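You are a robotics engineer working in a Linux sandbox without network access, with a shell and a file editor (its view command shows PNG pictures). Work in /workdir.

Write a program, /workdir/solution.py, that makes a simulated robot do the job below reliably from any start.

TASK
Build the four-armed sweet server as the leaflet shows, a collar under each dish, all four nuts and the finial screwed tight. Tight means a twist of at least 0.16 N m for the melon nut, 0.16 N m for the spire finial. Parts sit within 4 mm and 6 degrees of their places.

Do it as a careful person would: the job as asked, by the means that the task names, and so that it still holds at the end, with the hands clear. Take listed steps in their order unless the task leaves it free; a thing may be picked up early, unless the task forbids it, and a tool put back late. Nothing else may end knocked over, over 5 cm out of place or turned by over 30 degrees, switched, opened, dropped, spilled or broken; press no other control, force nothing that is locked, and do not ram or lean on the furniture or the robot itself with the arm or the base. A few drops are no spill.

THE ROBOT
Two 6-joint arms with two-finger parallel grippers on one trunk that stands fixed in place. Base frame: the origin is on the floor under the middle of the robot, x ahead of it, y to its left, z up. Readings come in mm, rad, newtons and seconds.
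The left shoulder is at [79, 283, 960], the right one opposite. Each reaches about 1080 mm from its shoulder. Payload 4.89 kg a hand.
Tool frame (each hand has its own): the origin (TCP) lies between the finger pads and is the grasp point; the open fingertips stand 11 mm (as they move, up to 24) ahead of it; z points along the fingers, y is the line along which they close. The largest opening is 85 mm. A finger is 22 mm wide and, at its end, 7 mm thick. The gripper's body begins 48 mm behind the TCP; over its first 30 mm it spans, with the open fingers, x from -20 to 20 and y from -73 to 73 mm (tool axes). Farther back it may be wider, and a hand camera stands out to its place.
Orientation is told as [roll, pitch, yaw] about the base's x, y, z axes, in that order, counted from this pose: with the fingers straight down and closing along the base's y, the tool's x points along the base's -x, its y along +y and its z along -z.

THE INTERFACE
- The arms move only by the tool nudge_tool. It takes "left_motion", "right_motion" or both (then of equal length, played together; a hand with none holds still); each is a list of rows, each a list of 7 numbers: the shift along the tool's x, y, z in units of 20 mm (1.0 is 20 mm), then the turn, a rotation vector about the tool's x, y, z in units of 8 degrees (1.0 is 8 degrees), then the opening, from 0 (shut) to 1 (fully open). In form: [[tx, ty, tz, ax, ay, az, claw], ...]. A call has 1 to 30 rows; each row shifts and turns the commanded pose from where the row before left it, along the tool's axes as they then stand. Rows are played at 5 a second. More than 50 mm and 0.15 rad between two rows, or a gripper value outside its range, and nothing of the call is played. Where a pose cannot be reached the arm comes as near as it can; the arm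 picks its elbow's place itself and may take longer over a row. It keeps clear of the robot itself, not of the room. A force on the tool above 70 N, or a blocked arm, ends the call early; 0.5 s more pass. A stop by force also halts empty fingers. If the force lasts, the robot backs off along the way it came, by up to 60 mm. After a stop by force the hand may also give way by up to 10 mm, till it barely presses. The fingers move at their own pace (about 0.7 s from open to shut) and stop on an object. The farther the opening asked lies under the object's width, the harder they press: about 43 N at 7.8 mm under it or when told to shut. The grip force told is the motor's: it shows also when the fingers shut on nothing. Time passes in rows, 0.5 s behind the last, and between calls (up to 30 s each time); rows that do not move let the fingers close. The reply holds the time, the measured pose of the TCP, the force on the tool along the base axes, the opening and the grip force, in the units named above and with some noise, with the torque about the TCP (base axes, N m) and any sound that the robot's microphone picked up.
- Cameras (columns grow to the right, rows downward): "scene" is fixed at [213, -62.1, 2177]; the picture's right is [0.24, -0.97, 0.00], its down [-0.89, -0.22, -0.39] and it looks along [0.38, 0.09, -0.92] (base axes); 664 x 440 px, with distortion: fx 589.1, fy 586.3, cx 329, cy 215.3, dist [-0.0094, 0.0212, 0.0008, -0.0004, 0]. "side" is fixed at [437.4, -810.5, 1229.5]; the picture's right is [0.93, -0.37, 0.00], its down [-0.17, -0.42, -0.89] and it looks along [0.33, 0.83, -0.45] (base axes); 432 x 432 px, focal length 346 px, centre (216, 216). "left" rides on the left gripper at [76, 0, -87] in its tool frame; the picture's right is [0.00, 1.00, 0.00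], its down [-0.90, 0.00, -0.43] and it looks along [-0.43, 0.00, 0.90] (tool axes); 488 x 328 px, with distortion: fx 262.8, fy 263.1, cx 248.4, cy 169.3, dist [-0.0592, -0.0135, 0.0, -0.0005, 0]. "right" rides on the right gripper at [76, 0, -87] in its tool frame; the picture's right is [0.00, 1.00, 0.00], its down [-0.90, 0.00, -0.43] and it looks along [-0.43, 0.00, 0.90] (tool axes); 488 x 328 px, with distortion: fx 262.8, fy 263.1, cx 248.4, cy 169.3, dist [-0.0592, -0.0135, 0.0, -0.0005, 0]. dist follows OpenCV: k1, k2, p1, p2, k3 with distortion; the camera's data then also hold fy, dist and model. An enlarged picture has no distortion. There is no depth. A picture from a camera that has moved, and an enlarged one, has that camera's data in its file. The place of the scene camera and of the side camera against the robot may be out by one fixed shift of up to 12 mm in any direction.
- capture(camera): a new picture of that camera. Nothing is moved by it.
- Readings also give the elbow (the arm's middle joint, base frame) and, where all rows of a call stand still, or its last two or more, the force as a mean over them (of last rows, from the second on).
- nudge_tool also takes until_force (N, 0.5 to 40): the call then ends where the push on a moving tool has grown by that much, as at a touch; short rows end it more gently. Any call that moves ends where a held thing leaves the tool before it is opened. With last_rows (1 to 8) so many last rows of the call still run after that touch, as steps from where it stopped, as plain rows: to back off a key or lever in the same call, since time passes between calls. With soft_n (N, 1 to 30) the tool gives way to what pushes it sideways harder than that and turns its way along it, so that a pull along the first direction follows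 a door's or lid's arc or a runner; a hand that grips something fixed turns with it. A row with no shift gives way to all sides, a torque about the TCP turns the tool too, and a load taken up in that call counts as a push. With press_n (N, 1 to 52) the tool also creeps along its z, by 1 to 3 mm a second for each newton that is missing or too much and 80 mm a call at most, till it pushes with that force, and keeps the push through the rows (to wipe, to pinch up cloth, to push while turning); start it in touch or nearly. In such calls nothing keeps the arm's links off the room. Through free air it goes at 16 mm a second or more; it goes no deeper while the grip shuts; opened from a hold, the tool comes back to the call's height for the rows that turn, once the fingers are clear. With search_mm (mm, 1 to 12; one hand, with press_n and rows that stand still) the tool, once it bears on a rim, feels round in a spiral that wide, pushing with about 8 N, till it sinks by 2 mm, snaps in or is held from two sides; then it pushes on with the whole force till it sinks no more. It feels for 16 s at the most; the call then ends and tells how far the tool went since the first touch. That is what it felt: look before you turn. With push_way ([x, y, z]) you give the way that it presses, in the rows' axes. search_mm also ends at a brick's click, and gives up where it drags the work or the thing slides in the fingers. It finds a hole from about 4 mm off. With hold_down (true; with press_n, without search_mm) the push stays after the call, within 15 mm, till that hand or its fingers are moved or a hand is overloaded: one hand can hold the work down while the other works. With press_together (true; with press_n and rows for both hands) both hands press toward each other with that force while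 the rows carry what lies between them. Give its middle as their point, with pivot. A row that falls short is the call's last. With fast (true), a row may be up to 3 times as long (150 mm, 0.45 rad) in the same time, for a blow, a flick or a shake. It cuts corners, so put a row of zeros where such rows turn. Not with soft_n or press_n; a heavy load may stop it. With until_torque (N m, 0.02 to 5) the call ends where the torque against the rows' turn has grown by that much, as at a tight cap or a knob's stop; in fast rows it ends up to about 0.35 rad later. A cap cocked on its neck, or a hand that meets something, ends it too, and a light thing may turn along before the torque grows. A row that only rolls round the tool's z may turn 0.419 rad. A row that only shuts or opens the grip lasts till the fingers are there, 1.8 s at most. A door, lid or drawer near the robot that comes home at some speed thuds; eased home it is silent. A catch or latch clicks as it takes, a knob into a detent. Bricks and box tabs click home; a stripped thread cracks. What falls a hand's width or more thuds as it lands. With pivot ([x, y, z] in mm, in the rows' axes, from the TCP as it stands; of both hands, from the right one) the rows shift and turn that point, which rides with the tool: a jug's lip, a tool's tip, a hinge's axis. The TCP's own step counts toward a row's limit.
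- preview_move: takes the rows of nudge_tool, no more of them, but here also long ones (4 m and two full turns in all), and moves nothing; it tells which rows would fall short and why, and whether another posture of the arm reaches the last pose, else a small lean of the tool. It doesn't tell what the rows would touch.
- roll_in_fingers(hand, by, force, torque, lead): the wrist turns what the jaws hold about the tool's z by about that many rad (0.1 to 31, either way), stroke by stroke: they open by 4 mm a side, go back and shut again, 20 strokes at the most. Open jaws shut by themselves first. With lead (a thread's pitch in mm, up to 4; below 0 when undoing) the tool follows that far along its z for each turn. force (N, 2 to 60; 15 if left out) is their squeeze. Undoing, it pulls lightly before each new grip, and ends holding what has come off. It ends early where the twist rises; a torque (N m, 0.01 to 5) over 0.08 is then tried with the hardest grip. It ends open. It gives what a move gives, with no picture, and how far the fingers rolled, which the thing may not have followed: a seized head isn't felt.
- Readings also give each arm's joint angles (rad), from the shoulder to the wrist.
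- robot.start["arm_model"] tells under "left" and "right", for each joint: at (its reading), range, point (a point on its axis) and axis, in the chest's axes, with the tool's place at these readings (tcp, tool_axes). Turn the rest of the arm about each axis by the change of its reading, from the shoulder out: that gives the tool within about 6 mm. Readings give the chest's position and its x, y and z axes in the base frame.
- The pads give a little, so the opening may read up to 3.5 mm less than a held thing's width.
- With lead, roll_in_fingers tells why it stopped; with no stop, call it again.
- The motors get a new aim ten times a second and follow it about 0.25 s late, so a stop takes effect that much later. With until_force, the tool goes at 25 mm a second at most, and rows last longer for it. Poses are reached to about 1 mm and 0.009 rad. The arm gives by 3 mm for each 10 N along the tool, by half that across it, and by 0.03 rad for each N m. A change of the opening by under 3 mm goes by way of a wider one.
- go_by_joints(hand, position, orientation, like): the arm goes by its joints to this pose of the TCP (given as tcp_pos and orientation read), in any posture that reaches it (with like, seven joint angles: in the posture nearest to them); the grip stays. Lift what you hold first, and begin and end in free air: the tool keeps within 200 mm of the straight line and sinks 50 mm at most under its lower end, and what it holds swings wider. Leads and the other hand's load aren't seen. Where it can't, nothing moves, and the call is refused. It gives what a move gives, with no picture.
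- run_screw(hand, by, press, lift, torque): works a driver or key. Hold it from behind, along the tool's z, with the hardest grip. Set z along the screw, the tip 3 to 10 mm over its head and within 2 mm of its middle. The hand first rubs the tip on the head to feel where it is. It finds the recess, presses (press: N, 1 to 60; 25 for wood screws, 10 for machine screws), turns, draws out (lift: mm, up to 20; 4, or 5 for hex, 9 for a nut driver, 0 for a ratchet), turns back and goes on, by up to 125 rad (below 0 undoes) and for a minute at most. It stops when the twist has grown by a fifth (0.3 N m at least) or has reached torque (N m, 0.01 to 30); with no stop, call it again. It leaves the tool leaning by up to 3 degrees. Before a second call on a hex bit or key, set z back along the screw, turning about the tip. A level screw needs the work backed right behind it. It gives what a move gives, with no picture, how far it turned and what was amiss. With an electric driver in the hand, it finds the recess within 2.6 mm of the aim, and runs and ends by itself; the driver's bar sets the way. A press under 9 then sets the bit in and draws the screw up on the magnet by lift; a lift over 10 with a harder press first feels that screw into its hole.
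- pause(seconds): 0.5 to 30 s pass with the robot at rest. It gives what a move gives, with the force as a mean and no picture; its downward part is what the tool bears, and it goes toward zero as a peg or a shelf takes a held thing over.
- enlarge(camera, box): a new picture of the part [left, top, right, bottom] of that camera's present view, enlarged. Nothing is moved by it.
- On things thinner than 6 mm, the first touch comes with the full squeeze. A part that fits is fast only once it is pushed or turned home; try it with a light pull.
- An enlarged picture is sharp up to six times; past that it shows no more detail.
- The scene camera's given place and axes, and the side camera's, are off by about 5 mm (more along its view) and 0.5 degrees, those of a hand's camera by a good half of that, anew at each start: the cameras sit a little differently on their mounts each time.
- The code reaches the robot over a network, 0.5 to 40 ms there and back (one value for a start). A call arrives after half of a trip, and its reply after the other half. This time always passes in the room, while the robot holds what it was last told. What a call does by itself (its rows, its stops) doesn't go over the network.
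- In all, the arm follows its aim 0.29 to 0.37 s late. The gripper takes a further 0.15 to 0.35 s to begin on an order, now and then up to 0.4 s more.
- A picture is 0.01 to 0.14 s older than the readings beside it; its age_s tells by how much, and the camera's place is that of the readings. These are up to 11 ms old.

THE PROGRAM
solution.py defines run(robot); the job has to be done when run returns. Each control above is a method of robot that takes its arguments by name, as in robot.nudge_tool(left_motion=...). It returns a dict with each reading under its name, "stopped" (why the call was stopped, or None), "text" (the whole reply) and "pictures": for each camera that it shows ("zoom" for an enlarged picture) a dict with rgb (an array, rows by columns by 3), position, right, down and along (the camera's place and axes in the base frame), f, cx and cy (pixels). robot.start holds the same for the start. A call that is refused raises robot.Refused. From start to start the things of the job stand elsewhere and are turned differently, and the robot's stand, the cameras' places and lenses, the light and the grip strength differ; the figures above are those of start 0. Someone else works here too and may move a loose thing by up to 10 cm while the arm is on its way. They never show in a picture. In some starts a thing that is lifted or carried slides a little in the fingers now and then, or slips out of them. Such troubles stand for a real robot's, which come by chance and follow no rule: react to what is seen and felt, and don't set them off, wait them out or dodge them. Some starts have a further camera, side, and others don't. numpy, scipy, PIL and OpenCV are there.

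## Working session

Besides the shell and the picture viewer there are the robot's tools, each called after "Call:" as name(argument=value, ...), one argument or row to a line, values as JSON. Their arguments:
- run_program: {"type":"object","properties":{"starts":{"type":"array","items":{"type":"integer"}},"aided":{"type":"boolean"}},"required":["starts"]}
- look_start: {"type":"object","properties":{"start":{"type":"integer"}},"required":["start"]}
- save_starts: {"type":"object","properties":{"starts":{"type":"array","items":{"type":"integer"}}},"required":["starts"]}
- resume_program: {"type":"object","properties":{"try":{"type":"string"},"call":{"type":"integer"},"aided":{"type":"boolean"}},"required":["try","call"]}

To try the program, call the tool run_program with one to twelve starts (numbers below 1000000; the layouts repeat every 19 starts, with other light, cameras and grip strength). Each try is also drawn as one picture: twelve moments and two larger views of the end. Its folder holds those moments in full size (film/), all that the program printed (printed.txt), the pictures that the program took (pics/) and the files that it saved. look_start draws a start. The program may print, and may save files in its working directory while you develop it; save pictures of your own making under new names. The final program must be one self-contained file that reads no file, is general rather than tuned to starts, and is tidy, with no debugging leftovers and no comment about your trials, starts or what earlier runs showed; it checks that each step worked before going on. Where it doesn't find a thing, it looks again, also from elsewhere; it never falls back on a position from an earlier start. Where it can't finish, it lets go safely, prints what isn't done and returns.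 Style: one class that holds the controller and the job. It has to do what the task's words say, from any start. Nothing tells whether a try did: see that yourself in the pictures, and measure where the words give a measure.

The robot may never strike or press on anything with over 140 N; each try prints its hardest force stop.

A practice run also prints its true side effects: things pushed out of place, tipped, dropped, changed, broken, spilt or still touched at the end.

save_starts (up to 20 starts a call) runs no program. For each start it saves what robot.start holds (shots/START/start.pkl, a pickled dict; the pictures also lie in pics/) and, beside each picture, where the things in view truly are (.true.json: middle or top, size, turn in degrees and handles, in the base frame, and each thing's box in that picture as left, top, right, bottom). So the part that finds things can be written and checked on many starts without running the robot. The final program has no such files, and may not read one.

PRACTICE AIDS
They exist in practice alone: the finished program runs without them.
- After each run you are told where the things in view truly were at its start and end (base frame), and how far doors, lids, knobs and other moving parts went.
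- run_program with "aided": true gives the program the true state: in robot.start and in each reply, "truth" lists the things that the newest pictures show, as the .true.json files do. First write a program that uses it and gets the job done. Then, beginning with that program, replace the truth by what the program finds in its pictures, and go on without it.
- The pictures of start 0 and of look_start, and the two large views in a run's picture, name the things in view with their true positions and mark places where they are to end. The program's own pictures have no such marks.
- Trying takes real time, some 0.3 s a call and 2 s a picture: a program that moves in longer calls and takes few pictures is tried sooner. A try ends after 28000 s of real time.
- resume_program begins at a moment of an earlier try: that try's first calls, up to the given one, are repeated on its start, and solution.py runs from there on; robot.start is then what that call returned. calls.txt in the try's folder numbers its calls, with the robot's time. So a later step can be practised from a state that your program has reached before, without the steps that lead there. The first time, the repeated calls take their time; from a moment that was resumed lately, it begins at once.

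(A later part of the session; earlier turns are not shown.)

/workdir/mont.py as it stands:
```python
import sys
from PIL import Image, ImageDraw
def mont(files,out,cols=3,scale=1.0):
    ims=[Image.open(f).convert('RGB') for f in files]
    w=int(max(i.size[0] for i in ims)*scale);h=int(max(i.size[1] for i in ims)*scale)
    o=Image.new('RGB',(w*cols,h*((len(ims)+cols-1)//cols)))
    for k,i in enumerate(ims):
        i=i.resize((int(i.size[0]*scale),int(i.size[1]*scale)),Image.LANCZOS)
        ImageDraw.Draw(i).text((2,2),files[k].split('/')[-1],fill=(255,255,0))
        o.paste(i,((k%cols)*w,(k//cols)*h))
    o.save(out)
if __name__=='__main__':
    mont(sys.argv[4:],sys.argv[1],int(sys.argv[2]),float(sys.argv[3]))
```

View /workdir/runs/036_start47/film.png

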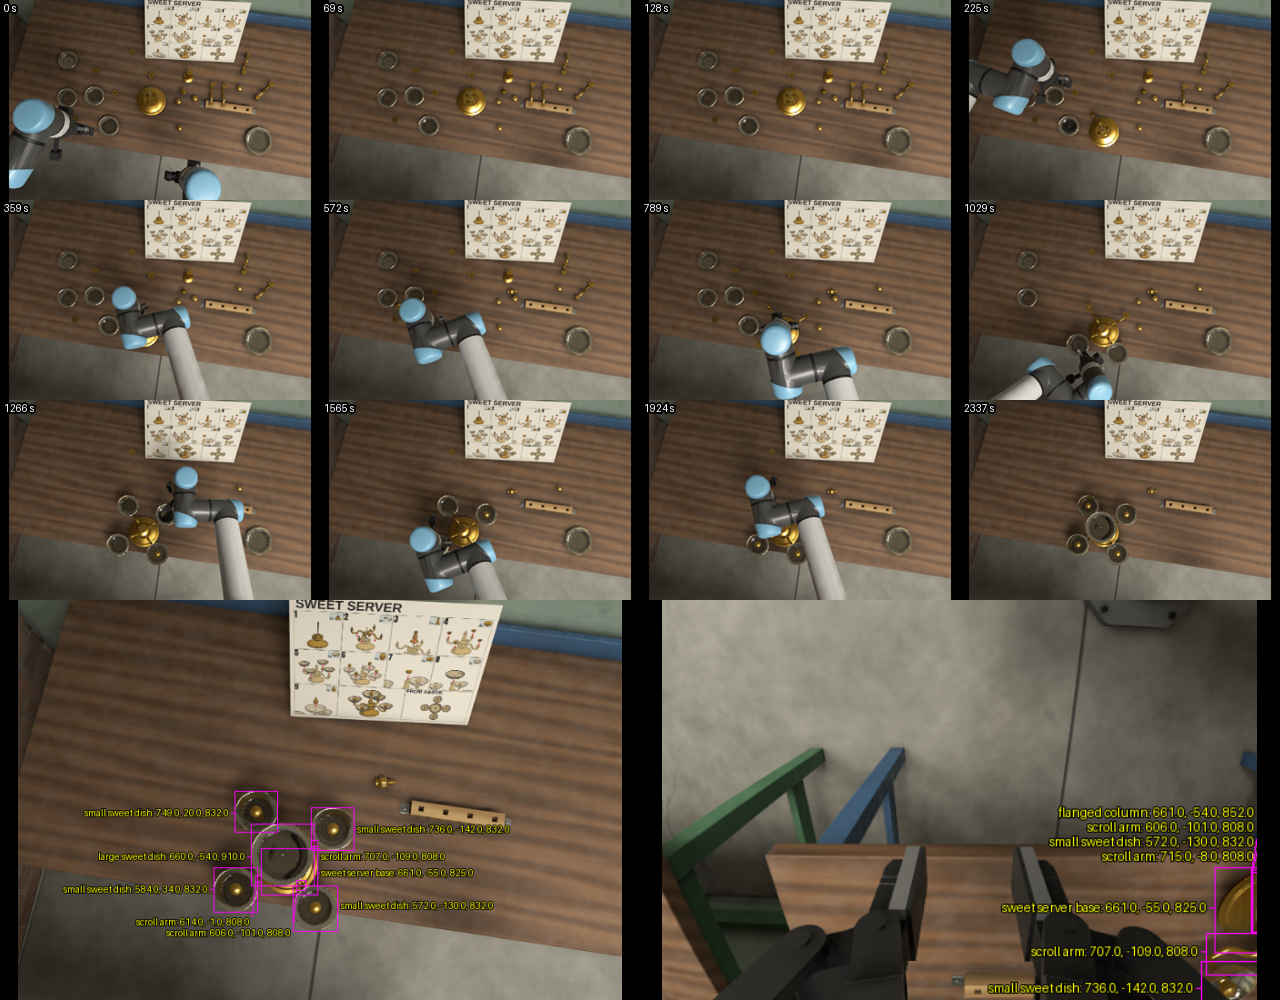

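```bash
cd /workdir/runs/036_start47; awk '/#104 attempt/,/Not found: arm/' log.txt | cut -c1-170 | head -40; echo; awk '/fit28/,/Not found: finial/' log.txt | cut -c1-150 | head -150; python ../../mont.py /workdir/pics/m.jpg 4 0.5 fit026a.jpg fit027a.jpg fit029a.jpg fit029b.jpg fit030a.jpg fit032a.jpg fit033a.jpg fit034a.jpg fit037a.jpg fit039a.jpg fit041a.jpg fit045a.jpg fit046a.jpg fit047a.jpg fit111a.jpg fit125a.jpg
```

```text
  fit24 #104 attempt arm 0.94 d [-0.41 -0.17  1.04] w [ 0.4  1.1 -0.3]
  #105 nudg r t167 w202 [ 868.2 -333.7  842.8] F[ 0.1  0.1 -1. ] g18.0 travel<take 
  #106 go_b r t168 w203 [ 868.3 -333.8  842.7] F[ 0.3 -1.1  0. ] g18.0 travel<take 
  #107 nudg r t171 w205 [ 860.6 -331.6  792.3] F[-0.6  0.4 -0.3] g18.0 go_gently<take 
  #108 go_b r t172 w206 [ 860.  -333.1  783.8] F[-0.2 -0.2 -0.1] g18.0 take<mount 
  #109 nudg r t173 w208 [ 860.  -332.8  784.6] F[-0.9  0.   0.1] g9.9 set_fingers<take 
  #110 nudg r t175 w209 [ 862.4 -332.7  810.7] F[ 0.5 -1.  -1.3] g9.7 go_gently<take 
  #111 nudg r t181 w217 [631.9  51.7 870. ] F[ 0.2  0.  -1.4] g9.7 travel<measure_post 
  #112 go_b r t182 w219 [632.6  53.4 870.6] F[ 1.2  0.1 -1.8] g9.7 travel<measure_post 
  #114 nudg r t185 w223 [736.  -85.  869.7] F[ 0.4  0.1 -1.7] g9.7 travel<measure_post 
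  #115 go_b r t186 w224 [737.5 -86.9 871.4] F[-0.2 -0.2 -0.9] g9.7 travel<measure_post 
  fit25 #116 measure_post base 0.80 d [ 0.58 -0.45 -0.49] w [-0.2 -0.2 -2.1]
  fit26 #117 measure_grip arm 0.65 d [-1.08 -0.25 -1.23] w [-0.6 -2.  -1.2]
  #118 nudg r t188 w227 [704.2 -17.7 858.8] F[-0.4  0.2 -1.5] g9.7 travel<line_up 
  #119 go_b r t188 w228 [704.  -16.7 860.6] F[-0.4  0.2 -1.3] g9.7 travel<line_up 
  #120 go_b r t190 w229 [704.6 -16.8 850.9] F[ 0.1  0.7 -1.2] g0.4 settle<thread_on stopped (right hand): the held thing left the tool
act>mount>insert>thread_on>settle>go>
!! Setback: the right arm was stopped: stopped (right hand): the held thing left the tool; the commanded pose is now the measured one
  #121 nudg r t191 w230 [704.7 -16.8 850.9] F[-0.5 -0.5  0.3] g17.9 set_fingers<let_go 
  #122 nudg r t192 w231 [712.8 -10.2 911.2] F[ 0.1  0.6 -1.1] g17.9 let_go<back_off 
  #123 nudg r t196 w235 [ 398.4 -518.4 1019.9] F[ 0.5 -0.4 -0.1] g17.9 travel<park 
  #124 go_b r t197 w236 [ 400.2 -520.  1020. ] F[-0.2 -0.3  0.1] g17.9 travel<park 
  #142 nudg l t212 w271 [ 558.7  427.9 1008.5] F[0.  0.4 0.3] g85.3 travel<survey 
  #143 go_b l t213 w272 [ 560.2  430.3 1009.5] F[-0.5  0.3  0.3] g85.3 travel<survey 
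  #145 nudg l t217 w276 [ 558.1  128.4 1009.9] F[0.1 0.1 0.8] g85.3 travel<survey 
  #146 go_b l t218 w277 [ 559.8  129.7 1009.9] F[-0.5  0.1  0.5] g85.3 travel<survey 
  #148 nudg l t222 w282 [ 779.6  431.4 1009.8] F[-0.2  0.7  0.2] g85.3 travel<survey 
  #149 go_b l t222 w282 [ 779.9  430.5 1009.4] F[0.4 0.3 0.2] g85.3 travel<survey 
  #151 nudg l t225 w286 [ 778.8  132.  1010.4] F[-0.4  0.2  0.1] g85.3 travel<survey 
  #152 go_b l t226 w287 [ 780.5  130.2 1010.6] F[0.7 0.1 0.2] g85.3 travel<survey 
  #154 nudg l t231 w292 [ 398.6  517.5 1019.1] F[ 0.2  0.7 -0.2] g85.3 travel<park 
  #155 go_b l t232 w293 [ 400.3  519.9 1020. ] F[-0.1 -0.6 -0.3] g85.3 travel<park 
  #156 nudg r t234 w295 [ 561.6 -428.7 1008.9] F[ 0.5  0.5 -0.3] g17.9 travel<survey 
  #157 go_b r t234 w295 [ 559.9 -429.8 1010. ] F[-0.5 -0.1 -0.2] g17.9 travel<survey 
  #159 nudg r t239 w302 [ 560.5 -131.1 1008.4] F[-0.5 -0.9 -0.1] g17.9 travel<survey 
  #160 go_b r t240 w303 [ 560.3 -130.3 1009.7] F[ 0.1  0.9 -0.1] g17.9 travel<survey 
  #162 nudg r t244 w308 [ 779.5 -429.9 1009.6] F[-0.2 -0.5 -0.9] g17.9 travel<survey 
  #163 go_b r t245 w309 [ 779.3 -429.5 1010.2] F[ 0.4 -0.1  0.2] g17.9 travel<survey 
  #165 nudg r t251 w319 [ 779.9 -128.3 1009.5] F[ 0.2 -0.8  0.1] g17.9 travel<survey 
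  #166 go_b r t252 w320 [ 780.3 -129.9 1010.4] F[-0.1  0.2  0.1] g17.9 travel<survey 

  fit28 #177 attempt arm 0.91 d [ 0.54 -0.15  0.82] w [ 0.4  2.1 -0.8]
  #178 nudg r t282 w352 [ 871.1 -388.6  842.9] F[0.7 0.4 0. ] g17.9 travel<take 
  #179 go_b r t282 w353 [ 871.1 -388.6  843. ] F[-0.1  1.   0.4] g17.9 travel<take 
  #180 nudg r t285 w355 [ 861.7 -390.1  790. ] F[-0.8 -0.2 -0.3] g17.9 go_gently<take 
  #181 go_b r t286 w356 [ 861.5 -387.9  784.1] F[-0.6  0.2 -0.1] g17.9 take<mount 
  #182 nudg r t287 w357 [ 861.5 -387.9  783.9] F[-0.4  0.2  0. ] g10.3 set_fingers<take 
  #183 nudg r t289 w359 [ 861.1 -387.2  813. ] F[ 0.4 -0.2 -2.5] g10.3 go_gently<take 
  #184 nudg r t296 w367 [632.3  54.1 868.1] F[-0.5  0.4 -0.4] g10.3 travel<measure_post 
  #185 go_b r t296 w368 [633.6  52.2 870.7] F[-0.5  0.5 -1.7] g10.3 travel<measure_post 
  #187 nudg r t300 w374 [739.1 -86.6 869.6] F[-0.8 -0.3 -1.1] g10.3 travel<measure_post 
  #188 go_b r t301 w375 [738.2 -87.7 870.3] F[ 0.1  0.  -2.1] g10.3 travel<measure_post 
  fit29 #189 measure_post base 0.72 d [-0.11  0.05  0.34] w [-0.2 -0.2 -0.3]
  fit30 #190 measure_grip arm 0.86 d [-0.46  0.06 -0.26] w [-0.8 -1.1  0.1]
  #191 nudg r t302 w378 [702.8 -18.1 860.9] F[-0.2 -0.7 -0.1] g10.3 travel<line_up 
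  #192 go_b r t303 w379 [704.6 -17.6 860. ] F[-1.3 -0.5  0.6] g10.3 travel<line_up 
  #193 go_b r t304 w380 [703.6 -18.7 851.9] F[-2.4 -2.5  7.3] g10.3 settle<thread_on 
  #194 go_b r t305 w381 [704.5 -18.1 850. ] F[-2.3 -3.2  7.3] g10.3 settle<thread_on 
  #195 go_b r t306 w383 [704.5 -17.7 849.2] F[-3.1 -5.1  6.4] g10.3 settle<thread_on 
  #196 go_b r t307 w384 [704.5 -17.8 849. ] F[-3.3 -3.9  7.9] g10.3 settle<thread_on 
  #197 go_b r t307 w385 [704.9 -17.6 848.2] F[-6.3 -6.6 14.3] g10.3 thread_on<insert 
  #198 go_b r t308 w386 [704.7 -18.  848.2] F[ 0.4 -0.5 11.6] g10.3 thread_on<insert 
  #199 go_b r t309 w387 [705.  -17.8 848.6] F[-0.7 -1.5  0.6] g10.3 settle<thread_on 
  #200 go_b r t310 w388 [706.4 -17.9 849.8] F[-0.7 -0.5 -0.4] g10.3 settle<thread_on 
  #201 go_b r t311 w389 [705.4 -18.  849.4] F[-0.5 -0.3 -1.3] g10.3 settle<thread_on 
  #202 go_b r t312 w390 [704.8 -18.4 847.7] F[-1.5 -1.3  4.1] g10.3 thread_on<insert 
  #203 go_b r t312 w391 [704.5 -16.7 849. ] F[-0.6 -0.5 -1.3] g10.3 settle<thread_on 
  #204 go_b r t313 w392 [705.  -16.5 849.4] F[-0.8 -0.8  0.5] g10.3 settle<thread_on 
  #205 go_b r t314 w393 [705.1 -16.5 849.4] F[-1.8 -0.9  1.4] g10.3 settle<thread_on 
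  #206 go_b r t315 w394 [704.6 -17.2 848.4] F[-4.6 -0.6  3.7] g10.3 thread_on<insert 
  #207 go_b r t316 w395 [704.2 -17.8 847.5] F[-3.9 -1.6  6.1] g10.3 thread_on<insert 
  #208 go_b r t316 w396 [703.  -18.1 846.4] F[-1.3 -2.6  5.1] g10.3 thread_on<insert 
  #209 go_b r t317 w397 [702.9 -18.3 846.4] F[-0.8 -1.1  4.2] g10.3 thread_on<insert 
  #210 go_b r t318 w398 [703.  -18.2 846.3] F[-0.7 -0.6  8.2] g10.3 thread_on<insert 
  #211 go_b r t319 w399 [704.  -17.2 848.6] F[-0.4  0.1 -2. ] g10.3 settle<thread_on 
  #212 go_b r t320 w399 [703.7 -16.3 849.4] F[-0.7  0.  -1.9] g10.3 settle<thread_on 
  #213 go_b r t320 w400 [703.7 -16.3 849.4] F[ 0.3 -0.1 -0.8] g10.3 settle<thread_on 
  #214 go_b r t321 w401 [703.9 -17.2 849. ] F[-0.1 -0.3 -0.3] g10.3 settle<thread_on 
  #215 go_b r t322 w402 [703.5 -17.6 847.4] F[-1.2 -1.5  0.4] g10.3 thread_on<insert 
  #216 go_b r t323 w403 [703.2 -17.5 846.9] F[-3.7 -1.6  3.3] g10.3 thread_on<insert 
  #217 go_b r t324 w404 [702.9 -17.8 846.6] F[-1.1 -1.9  4.4] g10.3 thread_on<insert 
  #218 go_b r t324 w405 [702.8 -17.9 846.6] F[-0.4  0.4  5.9] g10.3 thread_on<insert 
  #219 go_b r t325 w406 [702.8 -18.  848.9] F[-0.4  0.5 -0.8] g10.3 settle<thread_on 
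  #220 go_b r t326 w407 [702.8 -18.1 848.9] F[-0.5 -0.1 -1.1] g10.3 settle<thread_on 
  #221 go_b r t327 w408 [703.5 -17.9 849.6] F[ 0.   0.4 -1.3] g10.3 settle<thread_on 
  #222 go_b r t328 w408 [703.6 -18.3 847.2] F[-1.1 -0.3  1. ] g10.3 thread_on<insert 
  #223 go_b r t328 w409 [703.  -17.9 846.8] F[-1.3 -1.7  3.6] g10.3 thread_on<insert 
  #224 go_b r t329 w410 [702.8 -18.1 846.7] F[ 0.  -0.9  3.6] g10.3 thread_on<insert 
  #225 go_b r t330 w411 [704.  -18.9 849.1] F[ 0.  -0.4 -0.9] g10.3 settle<thread_on 
  #226 go_b r t331 w412 [704.2 -19.5 847. ] F[-1.1 -0.9  0.3] g10.3 thread_on<insert 
  #227 go_b r t332 w413 [704.1 -19.5 846.6] F[-0.5 -0.9  3.7] g10.3 thread_on<insert 
  #228 go_b r t333 w414 [704.9 -19.2 849.1] F[ 0.2 -0.5 -1.6] g10.3 settle<thread_on 
  #229 go_b r t333 w414 [704.6 -19.2 847. ] F[-1.2 -0.8  1.5] g10.3 thread_on<insert 
  #230 go_b r t334 w415 [704.5 -17.4 858.9] F[-0.5 -0.2 -1.3] g10.3 thread_on<insert 
  #231 nudg r t336 w417 [630.   49.8 870.8] F[-0.3 -0.2 -1.6] g10.3 travel<measure_post 
  #232 go_b r t336 w418 [633.6  52.  870.5] F[ 0.9 -0.1 -1.4] g10.3 travel<measure_post 
  #234 nudg r t340 w422 [738.6 -86.5 871.1] F[-0.1  0.4 -0.5] g10.3 travel<measure_post 
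  #235 go_b r t341 w424 [738.7 -87.7 871. ] F[ 1.2  0.2 -0.1] g10.3 travel<measure_post 
  fit31 #236 measure_post base 0.73 d [ 0.22 -0.1  -0.05] w [-0.1 -0.1 -0. ]
  fit32 #237 measure_grip arm 0.73 d [-1.66  0.02 -0.31] w [ 0.5  4.2 -0.3]
  #238 nudg r t343 w427 [703.4 -18.7 858.2] F[ 0.1 -0.8 -1.3] g10.3 travel<line_up 
  #239 go_b r t344 w428 [704.3 -17.3 859.5] F[ 0.3  0.3 -0.1] g10.3 travel<line_up 
  #240 go_b r t344 w428 [703.5 -18.3 851.6] F[-3.4 -3.9  3.8] g10.3 settle<thread_on 
  #241 go_b r t345 w429 [704.5 -18.  849.8] F[-5.  -3.5  5.4] g10.3 settle<thread_on 
  #242 go_b r t346 w430 [704.6 -17.7 849.3] F[-4.4 -4.6  5.2] g10.3 settle<thread_on 
  #243 go_b r t347 w431 [705.2 -17.1 847.8] F[-6.5 -4.9  5.3] g10.3 settle<thread_on 
  #244 go_b r t348 w432 [705.6 -16.2 845.9] F[-3.5 -4.6  5.9] g10.3 thread_on<insert 
  #245 go_b r t348 w433 [704.7 -17.2 844.2] F[-3.6 -3.7  6.4] g10.3 thread_on<insert 
  #246 go_b r t349 w434 [704.  -18.2 842.2] F[-1.8 -2.7  5.9] g10.3 thread_on<insert 
  #247 nudg r t351 w436 [705.4 -17.6 834.7] F[-0.8 -1.   8.1] g10.3 push_home<insert 
  #248 nudg r t352 w437 [705.3 -17.6 834.6] F[-0.4 -0.2  0.9] g10.3 touch_down<push_home stopped in row 3 (right hand): TOUCH
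  fit33 #249 measure_grip arm 0.51 d [-2.16 -0.81 -0.12] w [-0.3  0.7 -0.8]
!! home 4 8.2 [-0.4 -0.2  0.9]
  #250 go_b r t353 w439 [705.3 -17.5 834.6] F[-0.6  0.9  0.7] g10.3 push_home<insert 
  #251 nudg r t354 w441 [705.3 -17.5 834.5] F[0.2 1.2 0.9] g10.3 touch_down<push_home stopped in row 7 (right hand): TOUCH
  fit34 #252 measure_grip arm 0.40 d [-0.34  2.55 -0.17] w [0.6 1.  1.8]
!! home 7 8.7 [0.2 1.2 0.9]
  #253 go_b r t355 w443 [705.3 -17.5 834.6] F[-0.6 -0.1  0.3] g10.3 push_home<insert 
  #254 nudg r t358 w445 [705.2 -17.4 834.1] F[ 0.6  0.3 -0.8] g10.3 touch_down<push_home stopped in row 8 (right hand): TOUCH
  fit35 #255 measure_grip arm 0.42 d [1.88 0.96 0.24] w [2.  1.  3.2]
!! home 10 9.5 [ 0.6  0.3 -0.8]
  #256 go_b r t358 w447 [705.2 -17.4 834.1] F[-0.2  0.4  0.2] g10.3 push_home<insert 
  #257 nudg r t360 w450 [704.9 -16.8 859.4] F[ 0.5  1.1 -1.7] g10.3 insert<mount 
  #258 nudg r t362 w452 [633.2  51.2 871.3] F[ 0.1  0.2 -1.6] g10.3 travel<measure_post 
  #259 go_b r t363 w452 [633.2  52.  870.6] F[ 0.3 -0.6 -1.2] g10.3 travel<measure_post 
  #261 nudg r t366 w457 [738.3 -89.2 872.8] F[ 0.1 -0.2 -1.7] g10.3 travel<measure_post 
  #262 go_b r t367 w458 [738.4 -88.2 870.8] F[ 1.   1.  -1.5] g10.3 travel<measure_post 
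  fit36 #263 measure_post base 0.71 d [-0.15  0.08  0.15] w [-0.  0.  0.]
  fit37 #264 measure_grip arm 0.41 d [ 0.51 -2.   -0.53] w [-0.4  2.6 -1.8]
  #265 nudg r t369 w461 [704.8 -16.9 859.9] F[ 0.4 -0.1 -1.9] g10.3 travel<line_up 
  #266 go_b r t370 w462 [703.7 -17.7 860.2] F[-0.5 -0.1 -1.8] g10.3 travel<line_up 
  #267 go_b r t370 w463 [703.8 -18.1 849.6] F[-0.6 -0.1 -0.7] g10.3 settle<thread_on 
  #268 go_b r t371 w464 [703.9 -17.9 847.4] F[ 0.1  0.1 -1.5] g10.3 thread_on<insert 
  #269 go_b r t372 w464 [703.  -18.1 844.7] F[ 0.4  0.5 -0.4] g10.3 thread_on<insert 
  #270 go_b r t373 w465 [702.9 -17.9 843.4] F[-0.4  0.2 -2.4] g10.3 thread_on<insert 
  #271 nudg r t374 w467 [702.8 -17.4 836.8] F[-0.3 -0.4 -1.3] g10.3 push_home<insert stopped in row 4 (right hand): TOUCH
  #272 nudg r t376 w468 [703.1 -17.6 836.4] F[-0.9 -0.4  0. ] g10.3 touch_down<push_home stopped in row 4 (right hand): TOUCH
  fit38 #273 measure_grip arm 0.31 d [-2.02 -1.42 -0.53] w [-2.5  2.5 -3. ]
!! home 4 10.0 [-0.9 -0.4  0. ]
  #274 go_b r t376 w470 [703.1 -17.6 836.4] F[-0.5  0.1 -0.5] g10.3 push_home<insert 
  #275 nudg r t378 w472 [703.3 -17.6 834.5] F[ 1.  -0.1 -0.1] g10.3 touch_down<push_home stopped in row 7 (right hand): TOUCH
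  fit39 #276 measure_grip arm 0.24 d [-1.57 -2.31 -0.33] w [ 0.6 -0.4 -0.9]
act>mount>insert>push_home>measure_grip>
!! Setback: the arm doesn't sit in the fingers as it should
  #277 nudg r t380 w474 [701.8 -17.  860.1] F[ 0.2  0.1 -1.3] g10.3 back_off<run 
  #278 nudg r t384 w478 [740.3 -73.  856.9] F[ 0.  -0.1 -1.2] g10.3 travel<put_away 
  #279 go_b r t384 w479 [737.  -72.6 856.7] F[-0.1  0.4 -1.7] g10.3 travel<put_away 
  #280 nudg r t387 w482 [ 911.7 -351.8  812.2] F[ 0.1  0.7 -1.1] g10.3 travel<put_away 
  #281 go_b r t388 w483 [ 913.9 -349.7  812.1] F[-0.2 -0.2 -0.1] g10.3 travel<put_away 
  #282 nudg r t389 w484 [ 914.  -349.7  802.9] F[ 0.2  0.2 -1. ] g10.3 go_gently<set_down 
  #283 go_b r t390 w484 [ 914.  -349.5  802.5] F[-2.1  0.4  4.4] g10.3 set_down<put_away 
  #284 nudg r t392 w486 [ 913.9 -349.4  802.4] F[0.1 0.4 0.4] g10.3 touch_down<set_down stopped in row 5 (right hand): TOUCH
  #285 nudg r t393 w487 [ 913.9 -349.5  801.9] F[-0.3  0.5 -0.1] g18.0 set_fingers<let_go 
  #286 nudg r t394 w488 [ 908.7 -350.1  859.9] F[ 0.6  0.2 -0.5] g18.0 let_go<set_down 
  #287 nudg r t398 w491 [ 399.7 -520.6 1018.6] F[-0.7  0.   0.7] g18.0 travel<park 
  #288 go_b r t398 w491 [ 400.1 -520.2 1019.5] F[ 0.4 -0.5 -0.7] g18.0 travel<park 
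  #306 nudg l t416 w529 [ 559.3  429.2 1006.5] F[ 0.2 -0.7  0.5] g85.3 travel<survey 
  #307 go_b l t416 w530 [ 559.8  429.8 1009.4] F[0.2 0.1 0.5] g85.3 travel<survey 
  #309 nudg l t419 w533 [ 558.   128.6 1008.4] F[-0.5 -0.2 -0.3] g85.3 travel<survey 
  #310 go_b l t420 w533 [ 559.6  129.9 1009.7] F[-0.3  0.6 -0.3] g85.3 travel<survey 
  #312 nudg l t424 w538 [ 779.   430.3 1010. ] F[-0.1  0.3 -0.6] g85.3 travel<survey 
  #313 go_b l t424 w540 [ 780.2  430.3 1010.1] F[0.5 0.8 1.3] g85.3 travel<survey 
  #315 nudg l t427 w544 [ 780.2  130.3 1013.1] F[-0.1  0.7  0.5] g85.3 travel<survey 
  #316 go_b l t428 w545 [ 780.3  130.2 1010.2] F[-0.4  0.6  0.1] g85.3 travel<survey 
  #318 nudg l t433 w549 [ 396.2  518.5 1020.5] F[ 0.6  0.2 -0.2] g85.3 travel<park 
  #319 go_b l t433 w550 [ 399.7  520.2 1020.7] F[ 0.4 -0.5 -0.2] g85.3 travel<park 
  #320 nudg r t435 w551 [ 561.5 -434.4 1007.4] F[-0.4  0.4  0.6] g18.0 travel<survey 
  #321 go_b r t436 w552 [ 560.2 -429.6 1010.1] F[ 0.3 -0.5 -0.6] g18.0 travel<survey 
  #323 nudg r t440 w556 [ 561.4 -132.9 1008.7] F[ 0.8 -0.4  0. ] g18.0 travel<survey 
  #324 go_b r t441 w557 [ 560.  -130.  1009.9] F[0.  0.4 0.7] g18.0 travel<survey 
  #326 nudg r t445 w560 [ 778.2 -431.4 1010.6] F[-0.1  0.4  0. ] g18.0 travel<survey 
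  #327 go_b r t446 w561 [ 780.  -430.4 1010.1] F[ 0.9  0.1 -1. ] g18.0 travel<survey 
  #329 nudg r t448 w564 [ 783.2 -128.3 1008.1] F[ 0.5 -0.1 -0.9] g18.0 travel<survey 
  #330 go_b r t449 w565 [ 779.9 -130.2 1010.3] F[-1.1 -0.6 -0.2] g18.0 travel<survey 
!! Not found: finial
```

View /workdir/pics/m.jpg

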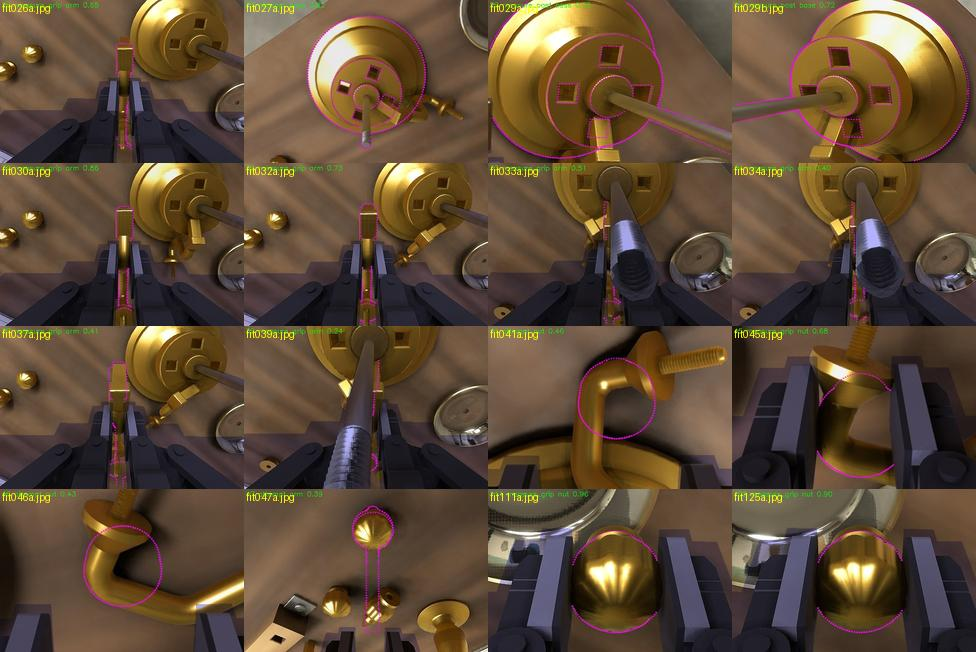

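```bash
cd /workdir/runs/036_start47; ls pics | head -5; ls pics | wc -l; python ../../mont.py /workdir/pics/m.jpg 2 1.3 fit024a.jpg fit026a.jpg fit030a.jpg fit027a.jpg; grep -h "set_fingers<take" ../03[56]_start*/log.txt | awk '{print $(NF-1)}' | sort | uniq -c | sort -k2.2 -n | awk '{printf "%s:%s ",$2,$1}'; grep -h -B6 "left the tool" ../035_start34/log.txt | cut -c1-140
```

```text
000_left.json
000_left.png
000_right.json
000_right.png
000_scene.json
1068
g0.2:1 g21.4:1 g21.8:1 g22.1:1 g22.6:1 g23.0:1 g24.5:1 g25.3:1 g25.5:1 g26.6:1 g26.9:1 g27.5:1 g27.9:1 g28.0:1 g28.4:1 g28.5:1 g3.5:1 g3.9:1 g4.1:1 g4.2:1 g4.3:1 g4.5:1 g4.8:1 g4.9:1 g9.6:1 g22.7:2 g24.3:2 g24.4:2 g24.7:2 g25.0:2 g25.2:2 g25.6:2 g27.8:2 g28.9:2 g4.4:2 g22.8:3 g24.6:3 g28.3:3 g28.7:3 g4.6:3 g4.7:3 g5.0:3 g10.3:4 g10.4:4 g22.9:4 g24.9:5 g10.2:6 g9.7:6 g24.8:7 g10.1:10 g9.8:10 g9.9:11 g10.0:14   #131 go_b r t214 w263 [ 903.4 -327.4  842.1] F[-0.2  0.5 -0.1] g18.5 travel<take 
  fit30 #132 locate arm 0.90 d [ 0.42 -0.38 -0.23] w [-0.2 -0.5 -0.2]
  #133 nudg r t217 w266 [ 903.8 -333.7  789.6] F[0.  0.2 0.1] g18.5 go_gently<take 
  #134 go_b r t218 w267 [ 905.1 -334.3  782.5] F[-1.2  1.   0.7] g18.5 take<mount 
  #135 nudg r t220 w268 [ 905.1 -334.3  782.7] F[-1.1  0.9 -0.6] g10.3 set_fingers<take 
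  #136 nudg r t221 w270 [ 905.1 -335.2  810.1] F[-0.1  0.8 -1.3] g10.3 go_gently<take 
  #137 nudg r t224 w273 [ 904.3 -334.3  975.9] F[-0.7 -1.3  0.2] g0.0 travel<measure_post stopped in row 8 (right hand): the held thing left
act>mount>insert>line_up>measure_post>travel>
!! Setback: the right arm was stopped: stopped in row 8 (right hand): the held thing left the tool; the commanded pose is now the measured o
--
  #269 go_b r t450 w564 [ 917.8 -285.9  842.7] F[0.4 0.5 0.4] g18.1 travel<take 
  fit43 #270 locate arm 0.88 d [-0.98 -0.52 -0.12] w [0.2 0.7 0.1]
  #271 nudg r t454 w567 [ 910.9 -288.5  788.6] F[ 0.2  0.1 -0.1] g18.1 go_gently<take 
  #272 go_b r t454 w568 [ 909.9 -288.7  783.1] F[-1.2  0.   0.6] g18.1 take<mount 
  #273 nudg r t456 w569 [ 909.9 -288.7  783.2] F[0.3 0.  0.4] g9.8 set_fingers<take 
  #274 nudg r t458 w571 [ 910.7 -289.4  810.6] F[0.3 0.2 0.7] g0.9 go_gently<take 
  #275 nudg r t459 w573 [ 910.7 -289.3  809.5] F[-0.2 -0.6 -0.6] g0.0 travel<measure_post stopped in row 1 (right hand): the held thing left
act>mount>insert>line_up>measure_post>travel>
!! Setback: the right arm was stopped: stopped in row 1 (right hand): the held thing left the tool; the commanded pose is now the measured o
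--
  #505 go_b r t870 w1078 [ 918.  -492.6  841.4] F[ 0.2 -0.4  0.2] g18.3 travel<take 
  fit70 #506 locate arm 0.93 d [ 0.13 -0.02  0.25] w [-0.2 -0.2 -0.2]
  #507 nudg r t873 w1080 [ 911.8 -496.4  788.7] F[ 0.5  1.  -0.7] g18.3 go_gently<take 
  #508 go_b r t874 w1081 [ 911.  -496.5  782.4] F[0.1 0.  0.6] g18.3 take<mount 
  #509 nudg r t876 w1082 [ 911.  -496.6  782.4] F[0.3 0.6 1.1] g9.7 set_fingers<take 
  #510 nudg r t878 w1084 [ 911.  -495.9  809.6] F[-0.1  0.4 -1.3] g9.7 go_gently<take 
  #511 nudg r t880 w1087 [ 910.5 -495.6  937.3] F[ 0.4  0.3 -1.2] g0.0 travel<measure_post stopped in row 7 (right hand): the held thing lef
act>mount>insert>line_up>measure_post>travel>
!! Setback: the right arm was stopped: stopped in row 7 (right hand): the held thing left the tool; the commanded pose is now the measured o
```

View /workdir/pics/m.jpg

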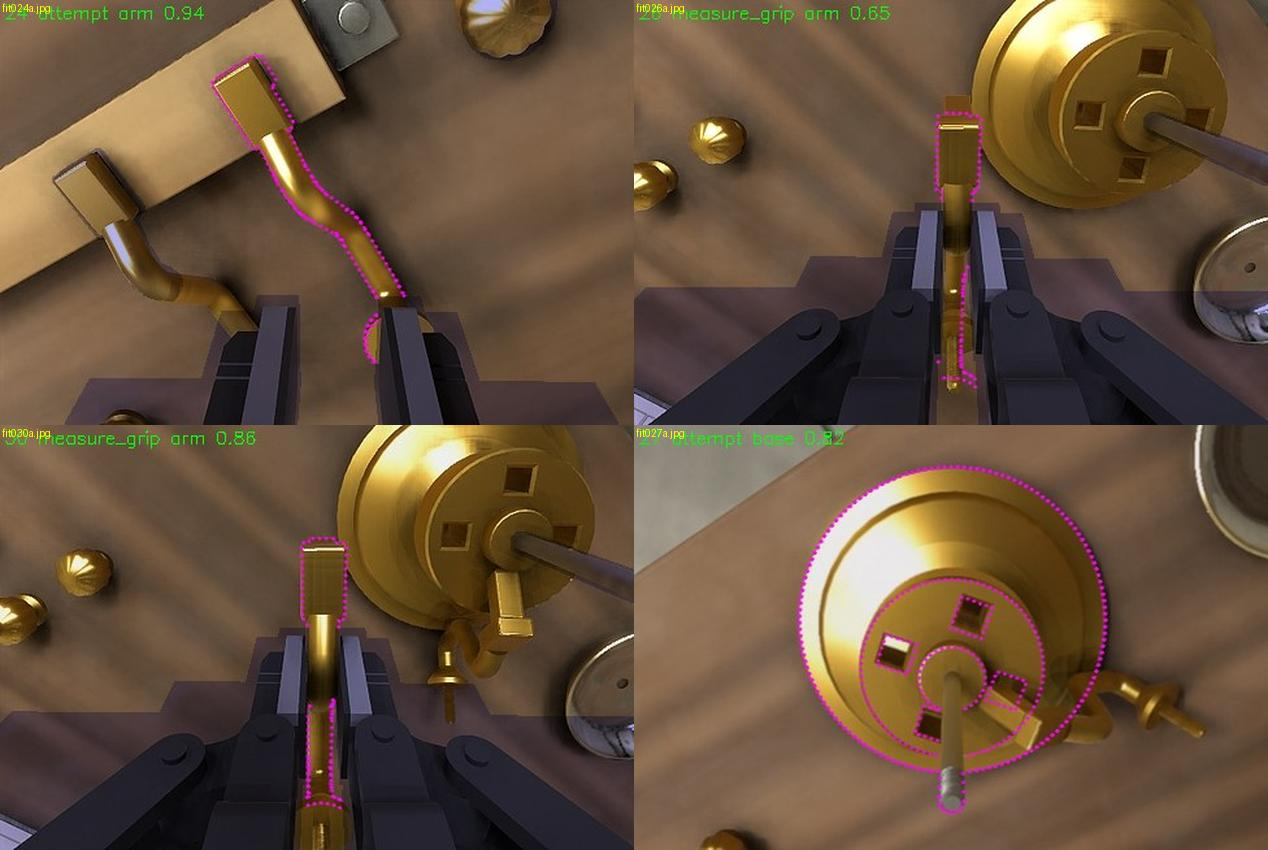

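```bash
cd /workdir/runs/; grep -h "measure_grip \(nut\|finial\)" 036_start*/log.txt | cut -c1-110; cd 036_start47; python ../../mont.py /workdir/pics/m.jpg 3 1.0 fit111a.jpg fit115a.jpg fit120a.jpg fit125a.jpg fit129a.jpg fit133a.jpg
```

```text
  fit85 #509 measure_grip nut 0.88 d [0.08 0.36 0.39] w [ 0.1  1.7 -0.1]
  fit89 #572 measure_grip nut 0.96 d [-0.1  -0.37  0.31] w [0.3 2.  0.1]
  fit94 #634 measure_grip nut 0.83 d [ 0.21 -0.9  -0.38] w [ 0.4  1.2 -0.1]
  fit98 #700 measure_grip nut 1.00 d [-0.3   0.16  0.31] w [ 0.2  0.5 -0.1]
  fit102 #722 measure_grip nut 0.96 d [-0.07 -0.28  0.32] w [-1.   1.8  0.1]
  fit115 #839 measure_grip finial 0.88 d [-0.04 -0.29  0.16] w [-0.3  0.4 -0.1]
  fit119 #930 measure_grip finial 0.94 d [0.06 0.5  0.17] w [-0.2  0.3 -0. ]
  fit123 #1020 measure_grip finial 0.93 d [ 0.02 -0.23  0.38] w [-0.3  0.5 -0.3]
  fit127 #1108 measure_grip finial 0.90 d [ 0.08 -0.05 -0.04] w [-0.3  0.5 -0. ]
  fit27 #114 measure_grip nut 0.90 d [ 0.08 -0.37 -0.26] w [-0.6  1.1  0. ]
  fit109 #662 measure_grip nut 0.91 d [ 0.19  0.05 -0.36] w [-0.   0.4  0.1]
  fit113 #726 measure_grip nut 0.90 d [ 0.66 -0.02  0.33] w [0.4 2.  0. ]
  fit118 #790 measure_grip nut 0.94 d [ 0.38 -0.13 -0.11] w [0.1 0.6 0.1]
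  fit122 #852 measure_grip nut 0.96 d [ 0.43  0.23 -0.43] w [ 0.7  0.9 -0.2]
  fit126 #872 measure_grip nut 0.86 d [ 0.82  0.   -0.42] w [ 0.5  0.9 -0.2]
  fit139 #993 measure_grip finial 0.93 d [-0.32 -0.37 -0.7 ] w [ 0.   0.3 -0.1]
  fit143 #1089 measure_grip finial 0.88 d [ 1.   -0.58 -0.07] w [-0.   0.6  0.1]
  fit45 #348 measure_grip nut 0.68 d [5.82 1.77 0.61] w [ 0.3 -5.3  0.1]
  fit111 #812 measure_grip nut 0.96 d [ 0.52 -0.08 -0.4 ] w [-0.7 -8.9 -0.2]
  fit115 #855 measure_grip nut 0.95 d [-0.66  0.27  0.91] w [-0.9  1.6 -0.1]
  fit120 #919 measure_grip nut 0.93 d [0.21 0.81 0.24] w [-0.6  2.3  0.1]
  fit125 #982 measure_grip nut 0.90 d [ 0.82 -0.02 -0.85] w [-0.6 -8.9 -0.2]
  fit129 #1025 measure_grip nut 0.94 d [ 0.52  0.06 -0.3 ] w [ 1.  -8.2  0.1]
  fit133 #1068 measure_grip nut 0.93 d [ 0.54  0.14 -0.4 ] w [ 1.  -8.  -0.2]
  fit137 #1111 measure_grip nut 0.93 d [0.17 0.34 0.27] w [-0.3  2.2  0. ]
  fit142 #1175 measure_grip nut 0.88 d [ 0.45 -0.19 -0.41] w [ 1.  -8.4  0.5]
  fit146 #1218 measure_grip nut 0.88 d [ 0.77  0.52 -0.63] w [-0.2 -8.1 -0. ]
  fit150 #1261 measure_grip nut 0.88 d [-0.15 -0.16 -0.31] w [ 1.  -8.   0.1]
  fit154 #1304 measure_grip nut 0.91 d [1.05 0.12 0.95] w [ 0.7 -8.   0.1]
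  fit158 #1347 measure_grip nut 0.89 d [ 0.06 -0.32  0.07] w [-0.2  2.  -0.1]
```

View /workdir/pics/m.jpg

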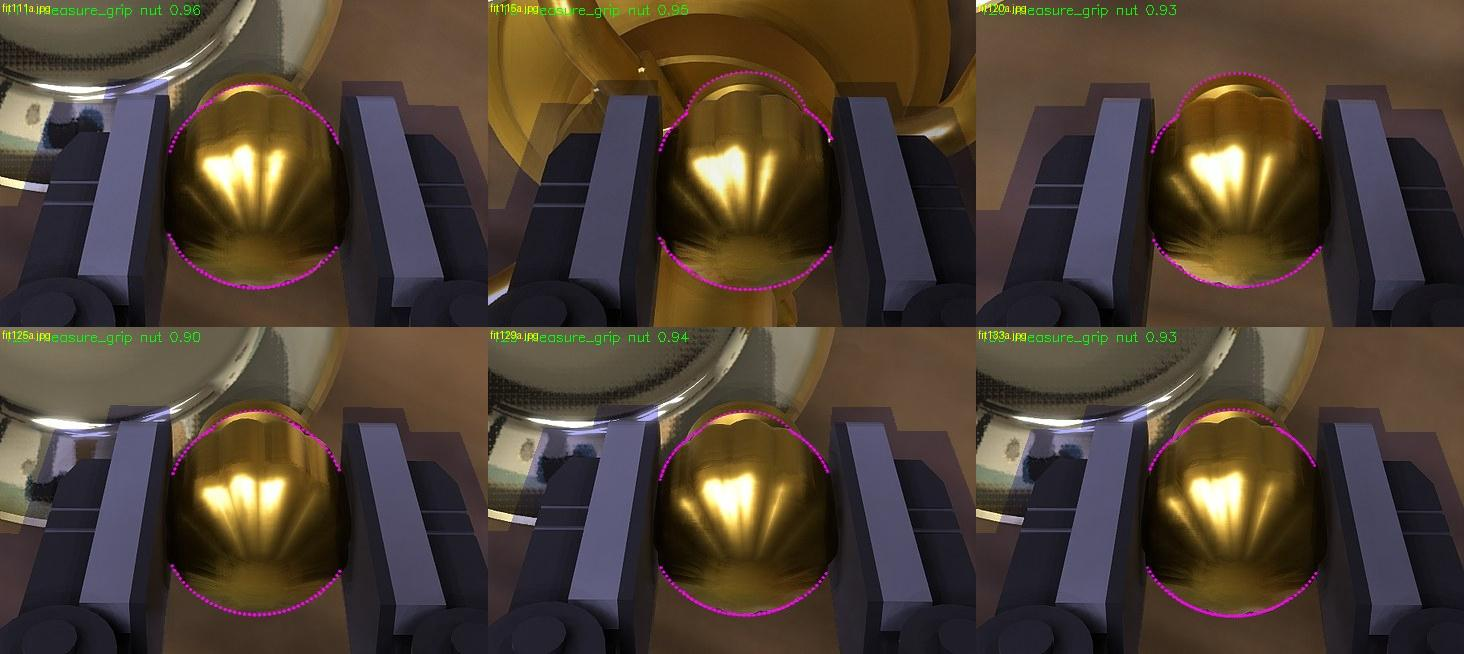

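```bash
cd /workdir/runs/; python - <<'E'
import re,glob,numpy as np
for f in sorted(glob.glob('03[3-6]_start*/log.txt')):
    out=[];n=0;tk=None
    for l in open(f):
        m=re.search(r' t(\d+) w',l)
        if m: t=int(m[1])
        if 'set_fingers<take' in l: tk=t;n+=1
        m=re.match(r'\s+fit(\d+) #\d+ measure_grip (\D+) ([\d.]+) d \[(.*)\] w \[(.*)\]',l)
        if m and tk:
            d=np.array(m[4].split(),float);w=np.array(m[5].split(),float)
            if abs(d).max()>1.5 or (abs(w).max()>3.5 and m[2]!='nut') or float(m[3])<.68: out.append(f'   {m[1]} {m[2]} {m[3]} +{t-tk}s {d} {w}')
            tk=None
    print(f,n);print('\n'.join(out))
E
grep -h "^!! Set" 035_start*/printed.txt 035_start*/log.txt | cut -c1-100 | sort | uniq -c
```

```text
033_start0/log.txt 7
   27 large dish 0.55 +8s [-0.45  4.05 -1.23] [ 2.  -0.2 -0.7]
034_start0/log.txt 0

035_start22/log.txt 3

035_start25/log.txt 24
   41 arm 0.92 +15s [ 0.38  0.31 -1.54] [ 0.  -1.1 -0.1]
   60 arm 0.89 +13s [ 0.53  0.47 -1.73] [-0.1 -0.9 -0.4]
   83 arm 0.90 +16s [ 0.48  0.1  -1.86] [-0.1 -1.1  0.1]
   86 arm 0.88 +15s [-0.01 -0.33 -1.92] [ 1.2 -1.1  0.3]
   89 arm 0.90 +16s [ 0.49 -0.13 -1.83] [ 1.3 -0.9  0.2]
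   92 arm 0.90 +15s [ 0.59  0.15 -1.56] [-0.3 -1.  -0.2]
   95 arm 0.91 +16s [ 0.68  0.23 -1.93] [-0.  -1.1 -0. ]
   98 arm 0.89 +15s [ 0.51 -0.28 -1.62] [ 0.9 -1.   0.2]
   101 arm 0.92 +16s [ 0.21 -0.4  -1.77] [-0.  -1.1 -0. ]
   104 arm 0.92 +16s [ 0.14 -0.12 -1.6 ] [ 1.  -1.   0.3]
   107 arm 0.91 +15s [ 0.56 -0.17 -1.78] [ 0.7 -1.   0.1]
035_start28/log.txt 0

035_start34/log.txt 27
   23 small dish 0.71 +6s [ 0.23 -0.6  -2.62] [-3.4 -0.4 -0.7]
   41 arm 0.86 +16s [ 0.34 -0.15 -1.96] [ 0.7 -1.3  0.4]
   49 arm 0.84 +7s [ 1.65 -0.55  0.14] [0.4 0.3 0.5]
   57 arm 0.87 +16s [-0.05  0.3  -1.96] [-0.2 -1.1  0.3]
   68 arm 0.85 +14s [0.1  0.2  1.94] [-1.1  1.2 -0.4]
   87 arm 0.89 +19s [-0.08  0.15 -1.93] [ 0.6 -0.6  0.5]
   90 arm 0.90 +19s [ 0.07  0.17 -1.71] [ 0.1 -0.4  0.4]
   93 arm 0.88 +19s [-0.04  0.14 -1.97] [ 0.6 -0.7  0.4]
   96 arm 0.98 +19s [-0.65 -0.12 -0.96] [-0.2 -4.7  0.2]
   99 arm 0.90 +19s [-0.01 -0.06 -2.01] [ 0.3 -0.6  0.3]
   102 arm 0.87 +19s [ 0.15  0.45 -1.73] [-0.2 -0.5  0.3]
   105 arm 0.88 +19s [ 0.25  0.42 -1.62] [-0.  -0.6  0.3]
   108 arm 0.90 +18s [ 0.02  0.47 -1.65] [ 0.2 -0.6  0.1]
036_start23/log.txt 25
   76 small dish 0.75 +11s [ 0.15 -1.17 -2.23] [-0.9  0.1 -0.7]
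   110 large dish 0.61 +11s [ 0.74 -2.26  0.35] [-2.2  0.8  0.6]
036_start44/log.txt 28
   65 arm 0.95 +15s [-0.32 -0.62  1.08] [0.5 6.2 0.2]
   96 small dish 0.73 +8s [ 0.04  1.29 -1.53] [2.1 0.8 0.4]
   104 small dish 0.64 +8s [ 0.18  1.06 -1.35] [1.9 0.9 0.1]
   134 large dish 0.65 +8s [ 0.71 -4.53 -1.38] [-0.6  1.  -2.3]
036_start47/log.txt 32
   26 arm 0.65 +13s [-1.08 -0.25 -1.23] [-0.6 -2.  -1.2]
   45 nut 0.68 +7s [5.82 1.77 0.61] [ 0.3 -5.3  0.1]
   166 large dish 0.65 +10s [ 0.57 -3.47  0.01] [-1.4  1.1 -0.2]
036_start53/log.txt 8
   23 small dish 0.72 +6s [ 0.24 -0.3  -1.52] [-1.5 -0.4 -1. ]
      1 !! Setback: no clear way for the left hand
     49 !! Setback: no clear way for the right hand
      1 !! Setback: the left camera lost sight of a collar
      1 !! Setback: the right arm was stopped: stopped in row 1 (right hand): the held thing left the tool; 
      1 !! Setback: the right arm was stopped: stopped in row 7 (right hand): the held thing left the tool; 
      1 !! Setback: the right arm was stopped: stopped in row 8 (right hand): the held thing left the tool; 
```

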